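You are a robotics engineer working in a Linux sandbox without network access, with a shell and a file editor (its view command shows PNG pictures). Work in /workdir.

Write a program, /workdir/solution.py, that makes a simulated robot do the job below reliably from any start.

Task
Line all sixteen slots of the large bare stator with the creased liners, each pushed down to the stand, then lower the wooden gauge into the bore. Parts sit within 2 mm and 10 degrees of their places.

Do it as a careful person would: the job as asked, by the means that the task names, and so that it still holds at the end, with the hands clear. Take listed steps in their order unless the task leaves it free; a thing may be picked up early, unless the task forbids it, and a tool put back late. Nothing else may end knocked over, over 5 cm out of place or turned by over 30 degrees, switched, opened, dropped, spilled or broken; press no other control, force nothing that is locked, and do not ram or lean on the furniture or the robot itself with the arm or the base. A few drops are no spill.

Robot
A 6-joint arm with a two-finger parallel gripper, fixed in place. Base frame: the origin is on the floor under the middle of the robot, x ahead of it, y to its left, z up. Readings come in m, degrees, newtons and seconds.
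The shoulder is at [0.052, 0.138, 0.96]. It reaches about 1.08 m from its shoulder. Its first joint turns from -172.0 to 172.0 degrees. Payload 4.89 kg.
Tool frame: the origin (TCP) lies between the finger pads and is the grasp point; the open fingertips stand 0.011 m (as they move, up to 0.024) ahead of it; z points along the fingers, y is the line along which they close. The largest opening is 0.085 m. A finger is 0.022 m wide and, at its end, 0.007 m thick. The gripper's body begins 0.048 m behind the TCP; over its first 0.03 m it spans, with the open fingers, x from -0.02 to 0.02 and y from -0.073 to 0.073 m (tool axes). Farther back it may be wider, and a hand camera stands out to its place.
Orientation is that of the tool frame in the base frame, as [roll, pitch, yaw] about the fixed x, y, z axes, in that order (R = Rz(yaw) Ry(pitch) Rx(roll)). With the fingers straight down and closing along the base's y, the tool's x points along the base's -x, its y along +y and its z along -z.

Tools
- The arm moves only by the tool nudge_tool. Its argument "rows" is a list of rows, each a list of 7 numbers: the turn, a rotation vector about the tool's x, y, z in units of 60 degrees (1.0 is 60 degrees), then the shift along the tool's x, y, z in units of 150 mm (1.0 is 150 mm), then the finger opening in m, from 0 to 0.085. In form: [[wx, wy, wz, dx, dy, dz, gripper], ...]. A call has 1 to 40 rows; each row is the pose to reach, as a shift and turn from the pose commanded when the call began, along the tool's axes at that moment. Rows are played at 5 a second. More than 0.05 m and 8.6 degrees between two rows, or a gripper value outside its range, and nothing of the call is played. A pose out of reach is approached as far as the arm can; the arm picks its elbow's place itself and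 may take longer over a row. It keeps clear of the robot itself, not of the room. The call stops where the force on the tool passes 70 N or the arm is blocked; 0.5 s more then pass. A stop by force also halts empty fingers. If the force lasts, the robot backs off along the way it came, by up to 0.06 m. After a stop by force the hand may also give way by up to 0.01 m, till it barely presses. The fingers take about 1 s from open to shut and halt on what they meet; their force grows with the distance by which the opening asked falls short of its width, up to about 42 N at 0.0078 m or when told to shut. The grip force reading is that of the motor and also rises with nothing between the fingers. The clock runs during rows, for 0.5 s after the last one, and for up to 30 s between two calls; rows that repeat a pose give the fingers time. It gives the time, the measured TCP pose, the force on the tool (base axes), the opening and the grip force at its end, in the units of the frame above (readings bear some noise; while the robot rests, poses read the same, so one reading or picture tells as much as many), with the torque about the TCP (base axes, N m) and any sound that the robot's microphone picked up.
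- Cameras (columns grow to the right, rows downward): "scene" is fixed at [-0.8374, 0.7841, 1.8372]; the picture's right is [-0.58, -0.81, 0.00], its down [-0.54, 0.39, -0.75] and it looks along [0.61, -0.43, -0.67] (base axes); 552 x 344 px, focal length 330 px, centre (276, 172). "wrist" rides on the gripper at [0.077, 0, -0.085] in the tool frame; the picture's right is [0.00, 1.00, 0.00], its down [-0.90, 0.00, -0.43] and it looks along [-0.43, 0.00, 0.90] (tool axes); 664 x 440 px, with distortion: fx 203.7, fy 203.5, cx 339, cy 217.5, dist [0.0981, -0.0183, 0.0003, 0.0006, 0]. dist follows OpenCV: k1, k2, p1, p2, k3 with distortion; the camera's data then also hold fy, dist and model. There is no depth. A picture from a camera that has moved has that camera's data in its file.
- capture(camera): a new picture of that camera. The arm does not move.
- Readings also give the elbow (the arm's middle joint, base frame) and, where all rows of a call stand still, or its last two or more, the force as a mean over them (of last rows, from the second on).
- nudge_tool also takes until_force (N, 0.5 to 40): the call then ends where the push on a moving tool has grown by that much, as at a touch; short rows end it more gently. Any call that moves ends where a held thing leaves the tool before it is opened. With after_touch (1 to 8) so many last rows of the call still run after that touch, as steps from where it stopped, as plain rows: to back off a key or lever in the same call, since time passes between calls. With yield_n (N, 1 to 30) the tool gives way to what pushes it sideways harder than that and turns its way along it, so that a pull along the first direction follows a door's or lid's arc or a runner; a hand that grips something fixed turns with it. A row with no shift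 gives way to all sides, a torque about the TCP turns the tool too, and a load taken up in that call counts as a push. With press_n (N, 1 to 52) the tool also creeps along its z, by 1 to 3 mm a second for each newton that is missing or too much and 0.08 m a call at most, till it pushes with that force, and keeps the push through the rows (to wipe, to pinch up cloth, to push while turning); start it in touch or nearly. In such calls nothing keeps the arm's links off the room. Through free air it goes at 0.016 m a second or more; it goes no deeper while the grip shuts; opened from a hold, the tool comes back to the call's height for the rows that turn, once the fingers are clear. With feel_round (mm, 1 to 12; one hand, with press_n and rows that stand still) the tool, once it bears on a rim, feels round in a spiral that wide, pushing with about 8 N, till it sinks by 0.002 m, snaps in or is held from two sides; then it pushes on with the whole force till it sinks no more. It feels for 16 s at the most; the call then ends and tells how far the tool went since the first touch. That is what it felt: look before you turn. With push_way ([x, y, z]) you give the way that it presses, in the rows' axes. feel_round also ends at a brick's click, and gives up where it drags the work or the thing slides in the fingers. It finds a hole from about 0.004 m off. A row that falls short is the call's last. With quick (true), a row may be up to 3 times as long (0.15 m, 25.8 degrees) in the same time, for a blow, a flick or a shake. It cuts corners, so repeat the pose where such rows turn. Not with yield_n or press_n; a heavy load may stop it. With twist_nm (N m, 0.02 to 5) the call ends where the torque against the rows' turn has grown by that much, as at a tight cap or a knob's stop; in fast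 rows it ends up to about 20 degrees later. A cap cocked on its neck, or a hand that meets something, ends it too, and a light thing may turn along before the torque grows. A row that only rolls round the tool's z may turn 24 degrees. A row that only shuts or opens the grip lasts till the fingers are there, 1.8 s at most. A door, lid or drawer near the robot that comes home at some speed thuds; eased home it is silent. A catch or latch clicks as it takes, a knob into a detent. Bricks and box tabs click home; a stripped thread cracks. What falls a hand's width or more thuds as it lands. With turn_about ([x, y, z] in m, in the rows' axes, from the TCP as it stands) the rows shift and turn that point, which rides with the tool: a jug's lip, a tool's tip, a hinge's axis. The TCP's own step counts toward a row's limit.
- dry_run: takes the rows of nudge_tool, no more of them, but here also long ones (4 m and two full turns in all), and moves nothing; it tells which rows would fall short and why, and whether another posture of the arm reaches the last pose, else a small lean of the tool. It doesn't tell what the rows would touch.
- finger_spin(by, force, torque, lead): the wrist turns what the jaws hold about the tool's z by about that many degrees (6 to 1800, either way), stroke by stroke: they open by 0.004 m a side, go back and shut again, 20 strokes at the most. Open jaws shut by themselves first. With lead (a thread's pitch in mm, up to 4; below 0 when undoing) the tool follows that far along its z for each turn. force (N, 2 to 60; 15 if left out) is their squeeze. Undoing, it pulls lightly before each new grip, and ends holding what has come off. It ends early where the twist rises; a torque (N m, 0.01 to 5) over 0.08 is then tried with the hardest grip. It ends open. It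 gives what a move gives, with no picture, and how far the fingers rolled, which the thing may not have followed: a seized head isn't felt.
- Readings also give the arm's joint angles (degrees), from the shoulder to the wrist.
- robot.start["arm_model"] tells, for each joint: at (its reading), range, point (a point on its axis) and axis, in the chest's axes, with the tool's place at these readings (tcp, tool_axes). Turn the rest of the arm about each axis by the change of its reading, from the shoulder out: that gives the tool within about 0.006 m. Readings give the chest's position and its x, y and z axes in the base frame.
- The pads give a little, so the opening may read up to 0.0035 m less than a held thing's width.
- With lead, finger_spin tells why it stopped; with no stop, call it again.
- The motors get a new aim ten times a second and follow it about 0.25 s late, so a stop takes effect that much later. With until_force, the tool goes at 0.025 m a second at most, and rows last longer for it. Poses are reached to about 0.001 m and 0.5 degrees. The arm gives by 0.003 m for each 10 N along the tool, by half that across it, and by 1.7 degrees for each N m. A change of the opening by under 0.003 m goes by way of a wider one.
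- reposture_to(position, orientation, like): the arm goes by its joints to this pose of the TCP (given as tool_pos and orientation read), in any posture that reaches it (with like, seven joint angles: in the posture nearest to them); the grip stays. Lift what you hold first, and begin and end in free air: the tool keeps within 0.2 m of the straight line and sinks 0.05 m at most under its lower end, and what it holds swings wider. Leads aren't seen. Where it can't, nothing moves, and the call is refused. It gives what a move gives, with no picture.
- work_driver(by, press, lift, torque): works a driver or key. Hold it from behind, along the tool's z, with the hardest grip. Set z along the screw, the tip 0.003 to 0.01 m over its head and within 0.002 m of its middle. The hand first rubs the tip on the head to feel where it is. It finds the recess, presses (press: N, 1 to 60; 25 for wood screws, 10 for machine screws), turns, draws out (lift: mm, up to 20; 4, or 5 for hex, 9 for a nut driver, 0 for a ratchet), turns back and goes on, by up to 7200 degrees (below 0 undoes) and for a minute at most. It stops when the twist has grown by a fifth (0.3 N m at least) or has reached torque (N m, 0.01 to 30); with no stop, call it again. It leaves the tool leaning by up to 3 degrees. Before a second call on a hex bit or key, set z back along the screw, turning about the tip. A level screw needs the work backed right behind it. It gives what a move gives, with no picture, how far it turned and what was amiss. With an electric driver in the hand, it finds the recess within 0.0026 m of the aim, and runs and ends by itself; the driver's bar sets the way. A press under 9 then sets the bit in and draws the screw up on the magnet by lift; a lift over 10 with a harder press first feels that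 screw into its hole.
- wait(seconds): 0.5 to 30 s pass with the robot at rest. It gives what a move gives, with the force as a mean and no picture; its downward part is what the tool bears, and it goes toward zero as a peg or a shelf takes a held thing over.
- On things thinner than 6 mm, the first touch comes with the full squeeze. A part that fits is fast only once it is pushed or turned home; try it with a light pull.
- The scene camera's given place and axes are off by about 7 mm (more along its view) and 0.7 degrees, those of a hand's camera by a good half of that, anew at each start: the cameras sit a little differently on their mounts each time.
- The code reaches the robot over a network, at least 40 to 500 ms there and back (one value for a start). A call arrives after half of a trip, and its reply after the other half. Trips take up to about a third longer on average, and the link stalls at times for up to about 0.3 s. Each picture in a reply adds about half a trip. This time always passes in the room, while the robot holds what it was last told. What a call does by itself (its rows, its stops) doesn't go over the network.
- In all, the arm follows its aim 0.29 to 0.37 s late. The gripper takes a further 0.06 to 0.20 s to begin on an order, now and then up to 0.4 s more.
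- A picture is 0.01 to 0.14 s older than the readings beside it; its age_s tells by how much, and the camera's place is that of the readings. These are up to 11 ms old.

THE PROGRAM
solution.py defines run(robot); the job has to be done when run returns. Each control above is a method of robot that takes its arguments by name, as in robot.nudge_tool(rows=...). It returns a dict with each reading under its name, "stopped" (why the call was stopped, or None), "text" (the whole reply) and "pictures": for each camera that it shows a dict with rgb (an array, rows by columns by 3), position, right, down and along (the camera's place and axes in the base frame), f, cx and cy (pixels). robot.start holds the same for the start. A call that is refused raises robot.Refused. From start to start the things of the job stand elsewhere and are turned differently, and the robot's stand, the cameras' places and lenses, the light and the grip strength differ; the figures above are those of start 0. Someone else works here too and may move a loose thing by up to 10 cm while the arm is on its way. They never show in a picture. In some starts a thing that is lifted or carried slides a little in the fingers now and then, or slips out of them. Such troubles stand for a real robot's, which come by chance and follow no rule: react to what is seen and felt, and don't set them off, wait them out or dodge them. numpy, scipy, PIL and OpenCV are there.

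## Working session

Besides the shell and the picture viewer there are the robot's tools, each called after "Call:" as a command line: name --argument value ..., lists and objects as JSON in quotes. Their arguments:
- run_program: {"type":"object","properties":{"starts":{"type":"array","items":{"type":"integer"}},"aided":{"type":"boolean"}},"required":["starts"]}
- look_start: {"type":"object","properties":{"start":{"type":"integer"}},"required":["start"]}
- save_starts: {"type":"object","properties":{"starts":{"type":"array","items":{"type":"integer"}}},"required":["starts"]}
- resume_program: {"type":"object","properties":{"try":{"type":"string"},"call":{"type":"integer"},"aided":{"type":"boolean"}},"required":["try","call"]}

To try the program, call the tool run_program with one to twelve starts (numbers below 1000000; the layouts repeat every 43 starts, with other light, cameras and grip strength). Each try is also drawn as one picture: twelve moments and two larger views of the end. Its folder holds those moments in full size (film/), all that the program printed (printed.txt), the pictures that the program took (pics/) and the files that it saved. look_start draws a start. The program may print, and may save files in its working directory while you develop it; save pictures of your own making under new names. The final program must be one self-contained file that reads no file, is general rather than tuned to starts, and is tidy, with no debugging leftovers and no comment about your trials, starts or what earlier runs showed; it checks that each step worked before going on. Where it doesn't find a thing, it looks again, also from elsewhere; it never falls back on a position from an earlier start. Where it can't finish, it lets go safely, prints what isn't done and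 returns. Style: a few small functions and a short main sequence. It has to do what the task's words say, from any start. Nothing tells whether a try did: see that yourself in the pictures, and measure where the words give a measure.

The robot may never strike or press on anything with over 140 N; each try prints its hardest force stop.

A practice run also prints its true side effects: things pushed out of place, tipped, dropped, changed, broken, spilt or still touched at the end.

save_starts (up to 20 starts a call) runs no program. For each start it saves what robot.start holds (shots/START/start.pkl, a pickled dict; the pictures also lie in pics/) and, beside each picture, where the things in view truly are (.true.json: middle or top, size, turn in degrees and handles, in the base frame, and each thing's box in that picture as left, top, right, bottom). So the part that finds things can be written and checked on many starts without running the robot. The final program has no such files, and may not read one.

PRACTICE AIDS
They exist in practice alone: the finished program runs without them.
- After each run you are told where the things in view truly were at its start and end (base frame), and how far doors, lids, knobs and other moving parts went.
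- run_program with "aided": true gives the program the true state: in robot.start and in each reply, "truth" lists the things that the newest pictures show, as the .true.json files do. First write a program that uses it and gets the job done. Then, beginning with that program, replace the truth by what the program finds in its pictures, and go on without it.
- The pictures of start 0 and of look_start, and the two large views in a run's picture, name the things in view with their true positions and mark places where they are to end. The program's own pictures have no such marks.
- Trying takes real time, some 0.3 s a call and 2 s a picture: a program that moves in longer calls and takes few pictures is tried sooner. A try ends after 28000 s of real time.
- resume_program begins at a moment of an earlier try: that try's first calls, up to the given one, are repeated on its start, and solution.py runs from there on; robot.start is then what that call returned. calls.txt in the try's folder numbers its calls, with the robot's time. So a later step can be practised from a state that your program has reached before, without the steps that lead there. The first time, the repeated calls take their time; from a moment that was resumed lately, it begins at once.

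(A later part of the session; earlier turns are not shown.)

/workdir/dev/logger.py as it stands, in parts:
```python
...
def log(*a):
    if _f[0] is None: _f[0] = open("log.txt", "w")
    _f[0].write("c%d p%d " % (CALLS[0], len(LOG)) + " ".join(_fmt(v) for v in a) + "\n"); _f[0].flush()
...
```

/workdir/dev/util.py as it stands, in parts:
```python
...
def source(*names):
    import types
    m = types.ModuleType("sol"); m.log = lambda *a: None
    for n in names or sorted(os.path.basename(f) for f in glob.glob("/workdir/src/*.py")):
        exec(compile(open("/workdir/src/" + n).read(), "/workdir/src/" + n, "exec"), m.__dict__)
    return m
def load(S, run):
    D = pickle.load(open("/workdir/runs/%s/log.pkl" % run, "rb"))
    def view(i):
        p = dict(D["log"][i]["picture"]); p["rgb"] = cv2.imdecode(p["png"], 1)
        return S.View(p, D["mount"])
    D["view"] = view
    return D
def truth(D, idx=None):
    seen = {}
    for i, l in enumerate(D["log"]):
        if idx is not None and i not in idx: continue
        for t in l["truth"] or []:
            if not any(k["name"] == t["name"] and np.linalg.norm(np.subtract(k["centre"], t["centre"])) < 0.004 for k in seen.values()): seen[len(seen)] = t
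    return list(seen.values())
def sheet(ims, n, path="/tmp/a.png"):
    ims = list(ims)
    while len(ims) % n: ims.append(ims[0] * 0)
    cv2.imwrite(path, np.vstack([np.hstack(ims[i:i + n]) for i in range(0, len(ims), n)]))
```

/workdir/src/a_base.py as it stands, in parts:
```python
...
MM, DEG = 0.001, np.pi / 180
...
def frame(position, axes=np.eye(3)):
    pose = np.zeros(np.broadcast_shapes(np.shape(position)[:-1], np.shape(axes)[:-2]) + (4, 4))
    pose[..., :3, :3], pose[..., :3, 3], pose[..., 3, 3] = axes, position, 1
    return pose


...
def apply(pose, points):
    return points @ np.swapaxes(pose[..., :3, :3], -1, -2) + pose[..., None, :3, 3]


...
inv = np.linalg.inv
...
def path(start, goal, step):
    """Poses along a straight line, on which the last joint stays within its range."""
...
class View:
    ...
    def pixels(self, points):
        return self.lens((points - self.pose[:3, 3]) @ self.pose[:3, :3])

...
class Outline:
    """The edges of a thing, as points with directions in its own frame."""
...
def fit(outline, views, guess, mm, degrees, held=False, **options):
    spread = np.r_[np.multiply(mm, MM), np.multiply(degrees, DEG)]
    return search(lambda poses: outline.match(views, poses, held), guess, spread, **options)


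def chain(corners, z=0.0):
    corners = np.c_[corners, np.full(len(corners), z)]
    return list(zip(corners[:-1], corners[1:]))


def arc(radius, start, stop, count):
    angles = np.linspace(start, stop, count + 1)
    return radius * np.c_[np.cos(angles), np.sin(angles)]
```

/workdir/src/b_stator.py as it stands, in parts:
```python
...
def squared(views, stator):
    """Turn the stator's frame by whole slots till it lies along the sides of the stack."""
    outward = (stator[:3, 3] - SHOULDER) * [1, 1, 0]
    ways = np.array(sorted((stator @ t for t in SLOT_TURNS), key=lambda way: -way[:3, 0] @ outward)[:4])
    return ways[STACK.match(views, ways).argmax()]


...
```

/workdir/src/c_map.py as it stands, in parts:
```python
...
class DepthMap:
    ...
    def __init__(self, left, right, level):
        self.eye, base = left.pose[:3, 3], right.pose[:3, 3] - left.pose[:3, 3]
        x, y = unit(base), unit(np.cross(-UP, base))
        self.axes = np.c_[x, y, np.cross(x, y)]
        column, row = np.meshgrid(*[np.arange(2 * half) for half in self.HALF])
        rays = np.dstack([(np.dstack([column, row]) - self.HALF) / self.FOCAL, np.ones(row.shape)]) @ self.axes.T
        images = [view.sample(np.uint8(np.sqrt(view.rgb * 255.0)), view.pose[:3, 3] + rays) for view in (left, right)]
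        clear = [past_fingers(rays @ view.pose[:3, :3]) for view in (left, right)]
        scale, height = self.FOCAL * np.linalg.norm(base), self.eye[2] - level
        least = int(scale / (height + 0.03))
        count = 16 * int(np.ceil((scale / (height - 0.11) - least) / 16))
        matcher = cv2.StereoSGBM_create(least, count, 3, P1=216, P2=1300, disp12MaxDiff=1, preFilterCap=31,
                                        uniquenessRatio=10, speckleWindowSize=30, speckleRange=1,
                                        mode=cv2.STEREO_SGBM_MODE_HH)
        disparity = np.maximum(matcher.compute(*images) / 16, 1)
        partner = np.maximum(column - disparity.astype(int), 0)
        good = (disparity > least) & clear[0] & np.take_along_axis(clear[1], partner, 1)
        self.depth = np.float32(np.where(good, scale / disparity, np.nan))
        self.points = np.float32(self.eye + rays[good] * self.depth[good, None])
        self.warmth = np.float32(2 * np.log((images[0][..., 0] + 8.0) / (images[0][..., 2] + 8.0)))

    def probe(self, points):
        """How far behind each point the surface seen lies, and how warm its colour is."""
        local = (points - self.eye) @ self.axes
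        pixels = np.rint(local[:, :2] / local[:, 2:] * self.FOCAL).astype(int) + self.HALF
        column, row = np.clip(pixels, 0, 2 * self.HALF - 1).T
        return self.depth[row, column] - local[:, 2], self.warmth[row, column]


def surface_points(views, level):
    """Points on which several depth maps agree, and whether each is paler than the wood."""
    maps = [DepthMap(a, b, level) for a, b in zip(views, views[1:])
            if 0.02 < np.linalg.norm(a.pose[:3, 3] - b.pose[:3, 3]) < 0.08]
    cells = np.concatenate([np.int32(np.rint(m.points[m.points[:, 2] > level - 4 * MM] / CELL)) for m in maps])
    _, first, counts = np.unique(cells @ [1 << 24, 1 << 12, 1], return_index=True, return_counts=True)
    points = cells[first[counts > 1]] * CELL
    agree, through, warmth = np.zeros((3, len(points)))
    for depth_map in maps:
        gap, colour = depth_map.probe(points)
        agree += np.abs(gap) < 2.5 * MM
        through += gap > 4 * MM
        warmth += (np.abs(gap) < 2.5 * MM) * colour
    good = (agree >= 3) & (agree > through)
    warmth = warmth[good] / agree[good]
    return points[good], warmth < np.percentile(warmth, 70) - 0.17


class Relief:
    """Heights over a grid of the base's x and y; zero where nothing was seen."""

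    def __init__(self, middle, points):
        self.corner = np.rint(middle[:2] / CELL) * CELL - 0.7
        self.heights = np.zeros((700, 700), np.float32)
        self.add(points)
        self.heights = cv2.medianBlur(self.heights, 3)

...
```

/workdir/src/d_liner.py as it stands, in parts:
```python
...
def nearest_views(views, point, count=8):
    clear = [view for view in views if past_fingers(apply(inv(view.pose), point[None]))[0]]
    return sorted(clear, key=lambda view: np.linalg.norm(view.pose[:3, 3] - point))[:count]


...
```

View /tmp/a.png

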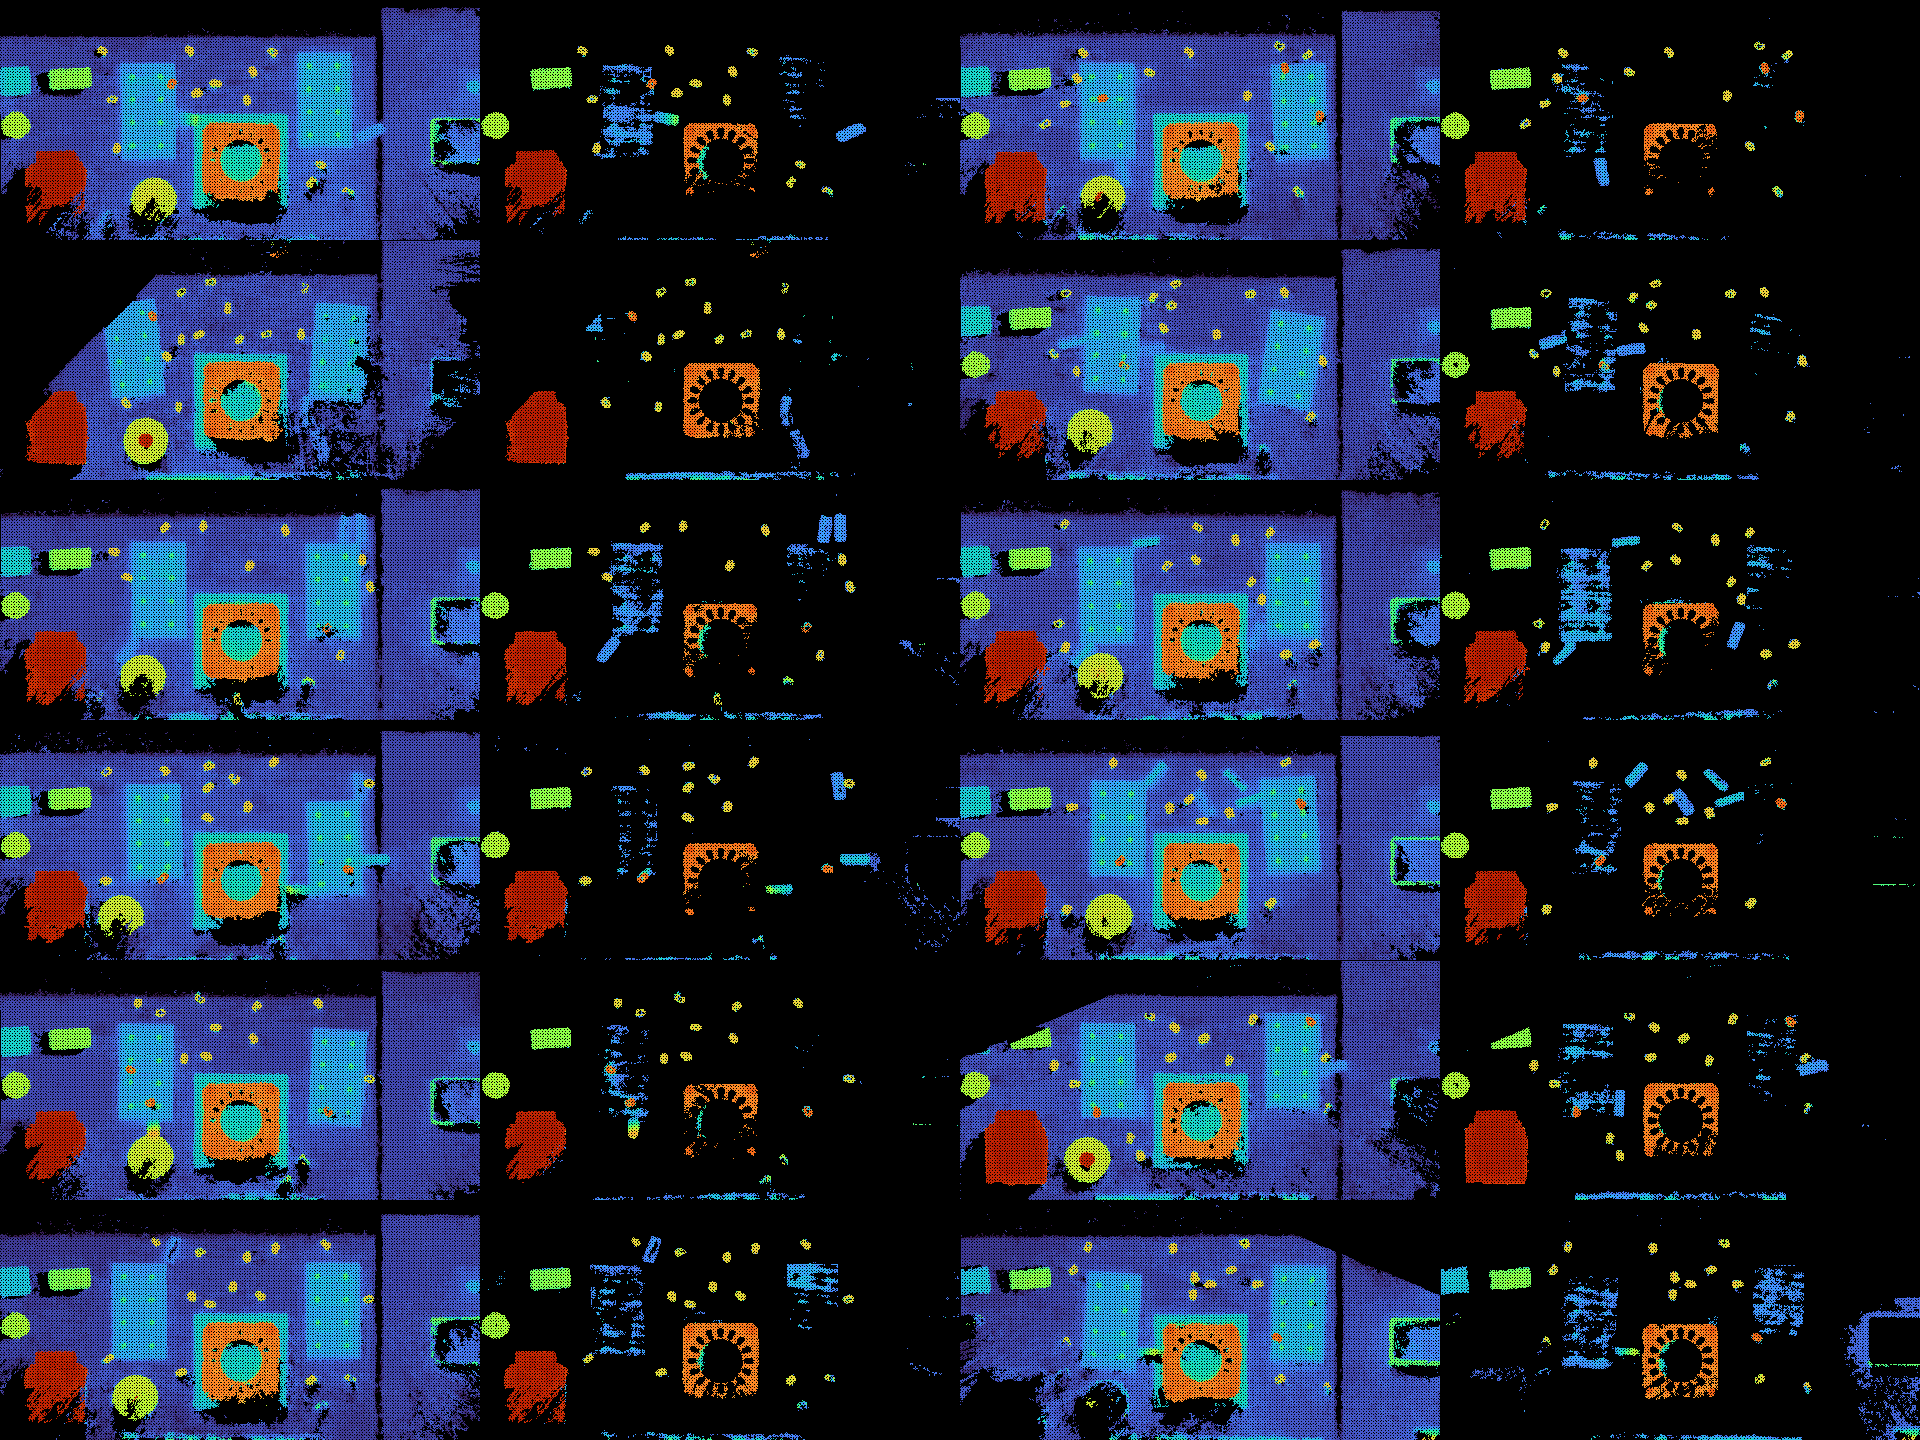

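```bash
cd /workdir; python3 - <<'E'
s=open('src/c_map.py').read()
s=s.replace('''        self.warmth = np.float32(2 * np.log((images[0][..., 0] + 8.0) / (images[0][..., 2] + 8.0)))
''','''        self.image = images[0]
''').replace('self.warmth[row, column]','self.image[row, column]').replace('and how warm its colour is','and its colour')
a=s.index('    agree, through, warmth'); b=s.index('class Relief')
s=s[:a]+'''    agree, through, colours = np.zeros(len(points)), np.zeros(len(points)), np.zeros(points.shape)
    for depth_map in maps:
        gap, colour = depth_map.probe(points)
        hit = np.abs(gap) < 2.5 * MM
        agree, through, colours = agree + hit, through + (gap > 4 * MM), colours + hit[:, None] * colour
    good = (agree >= 3) & (agree > through)
    return points[good], 2*np.log(colours[good] / agree[good, None] + 8)


'''+s[b:]
open('src/c_map.py','w').write(s)
E
cat > /tmp/t.py <<'E'
import sys; sys.path.insert(0,'/workdir/dev')
from util import *
from st2 import top, heat
S=source()
for r in sys.argv[1:]:
    D=load(S,r); V=[D['view'](i) for i,l in enumerate(D['log']) if l['tag']=='survey']; st=S.squared([D['view'](i) for i in range(1,11)],D['stator'])
    L=[t for t in truth(D) if 'slot liner' in t['name']]; level=st[2,3]-0.061
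    P,c=S.surface_points(V,level); pickle.dump((P,c),open('/tmp/pts_%s.pkl'%r,'wb'))
    q=S.apply(np.linalg.inv(st),P); wood=(np.abs(q[:,:2])<[0.24,0.25]).all(1)&(P[:,2]<level+0.004); c=c-np.median(c[wood],0)
    f=lambda k:'%s %s'%(np.percentile(c[k,2]-c[k,0],[10,50,90,99]),np.percentile(c[k,2],[10,50,90,99])) if k.sum() else ''
    near=np.min([np.linalg.norm(P-t['centre'],axis=1) for t in L],0)
    print(r,'rack',f((np.abs(P[:,2]-0.754)<0.004)&(near>0.035)&(np.abs(q[:,1])<0.24)&(q[:,0]<0)),'stator',f((np.abs(q[:,2])<0.003)&(np.abs(q[:,:2])<0.075).all(1)))
    for t in L:
        if t['tilt']>0:
            k=(np.linalg.norm(P[:,:2]-t['centre'][:2],axis=1)<0.007)&(P[:,2]>t['centre'][2]); print('     liner',k.sum(),f(k))
E
(python3 /tmp/t.py 013_start0 013_start11 013_start18 013_start2 013_start28 013_start12 > /tmp/o1 & python3 /tmp/t.py 013_start21 013_start26 013_start35 013_start41 013_start5 013_start1 > /tmp/o2; wait); cat /tmp/o1 /tmp/o2
```

```text
013_start0 rack [-0.04  0.07  0.15  0.21] [-0.34  0.01  0.42  0.66] stator [-0.05  0.14  0.18  0.27] [-0.87  0.16  0.54  0.75]
     liner 114 [0.32 0.34 0.37 0.37] [0.95 1.07 1.18 1.26]
     liner 75 [0.32 0.33 0.33 0.34] [1.31 1.34 1.35 1.35]
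013_start11 rack [-0.18 -0.07  0.04  0.11] [-0.43  0.    0.23  0.68] stator [-0.03  0.18  0.22  0.4 ] [-0.71  0.05  0.27  0.55]
     liner 46 [0.26 0.31 0.4  0.43] [0.41 0.65 0.95 0.99]
     liner 72 [0.37 0.38 0.4  0.44] [0.83 0.88 0.92 0.97]
013_start18 rack [-0.06  0.07  0.16  0.23] [-0.34  0.02  0.39  0.6 ] stator [-0.09  0.15  0.19  0.29] [-1.07  0.17  0.51  0.72]
     liner 104 [0.38 0.38 0.39 0.39] [0.87 1.03 1.27 1.33]
     liner 103 [0.37 0.38 0.38 0.39] [0.93 1.08 1.29 1.34]
     liner 147 [0.3  0.32 0.35 0.36] [0.69 0.89 1.2  1.32]
013_start2 rack [-0.06  0.09  0.19  0.25] [-0.44  0.08  0.55  0.73] stator [-0.07  0.15  0.2   0.28] [-0.84  0.21  0.61  0.83]
     liner 104 [0.34 0.35 0.36 0.36] [0.7  0.79 0.85 0.89]
     liner 106 [0.34 0.36 0.37 0.37] [0.43 0.97 1.21 1.26]
     liner 113 [0.19 0.28 0.34 0.35] [0.06 0.39 0.86 0.96]
013_start28 rack [-0.05  0.06  0.13  0.19] [-0.26  0.01  0.26  0.42] stator [-0.02  0.15  0.18  0.29] [-0.98  0.14  0.43  0.61]
     liner 216 [0.33 0.35 0.35 0.36] [0.93 1.13 1.19 1.22]
013_start12 rack [-0.05  0.05  0.14  0.2 ] [-0.32 -0.02  0.29  0.48] stator [-0.11  0.17  0.21  0.32] [-1.04  0.16  0.52  0.75]
     liner 98 [0.36 0.37 0.37 0.37] [1.09 1.19 1.25 1.27]
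     liner 96 [0.32 0.33 0.34 0.34] [1.17 1.27 1.3  1.32]
013_start21 rack [-0.05  0.04  0.12  0.18] [-0.32 -0.04  0.22  0.39] stator [-0.03  0.14  0.18  0.22] [-0.96 -0.01  0.33  0.46]
     liner 87 [0.26 0.36 0.39 0.39] [0.38 0.81 0.97 1.  ]
     liner 175 [0.29 0.36 0.39 0.39] [0.71 0.94 1.12 1.15]
     liner 92 [0.38 0.39 0.4  0.41] [0.85 1.08 1.22 1.24]
013_start26 rack [-0.04  0.05  0.13  0.2 ] [-0.27  0.05  0.34  0.48] stator [-0.07  0.16  0.2   0.33] [-0.91  0.17  0.42  0.62]
     liner 127 [0.3  0.38 0.4  0.4 ] [0.29 0.81 1.08 1.2 ]
     liner 107 [0.39 0.39 0.4  0.4 ] [0.97 1.06 1.12 1.16]
     liner 143 [0.38 0.4  0.42 0.45] [0.9  1.01 1.25 1.36]
     liner 79 [0.36 0.39 0.41 0.42] [0.36 0.88 1.18 1.27]
013_start35 rack [-0.02  0.09  0.17  0.23] [-0.27  0.05  0.39  0.57] stator [-0.1   0.18  0.22  0.39] [-0.86  0.17  0.41  0.67]
     liner 139 [0.35 0.39 0.41 0.41] [0.91 1.07 1.18 1.24]
     liner 149 [0.37 0.4  0.43 0.45] [0.9  1.15 1.29 1.34]
013_start41 rack [-0.07  0.06  0.17  0.23] [-0.33  0.05  0.49  0.68] stator [-0.08  0.2   0.26  0.42] [-0.79  0.25  0.58  0.84]
     liner 30 [0.42 0.44 0.46 0.47] [1.14 1.29 1.36 1.4 ]
013_start5 rack [-0.07  0.06  0.16  0.25] [-0.47  0.05  0.44  0.66] stator [-0.31  0.17  0.24  0.32] [-1.25  0.29  0.55  0.85]
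     liner 129 [0.32 0.4  0.46 0.47] [0.78 1.08 1.34 1.38]
013_start1 rack [-0.06  0.05  0.13  0.18] [-0.27 -0.02  0.25  0.43] stator [0.   0.15 0.19 0.34] [-0.65  0.13  0.39  0.62]
     liner 135 [0.34 0.38 0.39 0.39] [0.82 1.13 1.22 1.26]
```

```bash
cd /workdir; cat > /tmp/t.py <<'E'
import sys; sys.path.insert(0,'/workdir/dev')
from util import *
S=source()
D=load(S,'013_start35'); V=[D['view'](i) for i,l in enumerate(D['log'])]
g=[t for t in truth(D) if 'gauge' in t['name']][0]; c=np.array([*g['centre'][:2],0.74]); print(g)
N=S.nearest_views(V,c+[0,0,0.044],12)
for name,rs,zs in (('body',np.arange(40,45.1,0.5),np.arange(38,48,1.)),('handle',np.arange(9,15.1,0.5),np.arange(70,78,1.))):
    best=[]
    for r in rs:
        O=S.Outline(S.chain(S.arc(r/1000,0,2*np.pi,32)),0.01)
        T,s=S.fit(O,N,S.frame(c+[0,0,zs.mean()/1000]),[1,1,3],[0,0,0],count=100,rounds=8); best.append((r,round(s,2),((T[:3,3]-c)*1000).round(1).tolist()))
    print(name,best)
out=[]
for v in N[:8]:
    p=v.pixels(c+[0,0,0.04]); k=3; M=np.float32([[k,0,200-k*p[0]],[0,k,200-k*p[1]]]); out.append(cv2.warpAffine(v.rgb[...,::-1],M,(400,400),flags=cv2.INTER_CUBIC))
sheet(out,4)
E
python3 /tmp/t.py
```

```text
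{'name': 'wooden bore gauge', 'centre': [0.692, 0.575, 0.777], 'size': [0.087, 0.087, 0.074], 'yaw': 153.0, 'tilt': 0, 'foot_top_z': [0.74, 0.814]}
body [(np.float64(40.0), 0.37, [-0.9, -1.3, 47.1]), (np.float64(40.5), 0.41, [-1.3, -0.3, 45.4]), (np.float64(41.0), 0.46, [-0.5, 0.0, 44.9]), (np.float64(41.5), 0.52, [-0.0, 0.1, 44.7]), (np.float64(42.0), 0.54, [0.3, 0.2, 44.6]), (np.float64(42.5), 0.55, [-0.1, -0.6, 45.0]), (np.float64(43.0), 0.58, [-0.5, -0.6, 42.6]), (np.float64(43.5), 0.61, [-0.3, -0.3, 42.5]), (np.float64(44.0), 0.61, [0.0, -0.0, 42.5]), (np.float64(44.5), 0.58, [0.4, 0.1, 42.5]), (np.float64(45.0), 0.53, [0.7, 0.3, 42.3])]
handle [(np.float64(9.0), 0.37, [-2.2, 2.0, 74.2]), (np.float64(9.5), 0.39, [-2.3, 1.3, 74.3]), (np.float64(10.0), 0.41, [-2.0, 0.1, 74.3]), (np.float64(10.5), 0.44, [-0.4, 1.1, 74.2]), (np.float64(11.0), 0.53, [-0.2, 0.3, 74.5]), (np.float64(11.5), 0.59, [-0.2, -0.0, 74.5]), (np.float64(12.0), 0.58, [0.4, -0.2, 74.3]), (np.float64(12.5), 0.58, [0.7, -1.3, 73.5]), (np.float64(13.0), 0.61, [0.3, -1.3, 73.4]), (np.float64(13.5), 0.6, [0.4, -0.7, 72.2]), (np.float64(14.0), 0.58, [0.4, 0.0, 72.2]), (np.float64(14.5), 0.55, [0.2, 0.0, 72.5]), (np.float64(15.0), 0.49, [0.6, -0.2, 72.4])]
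```

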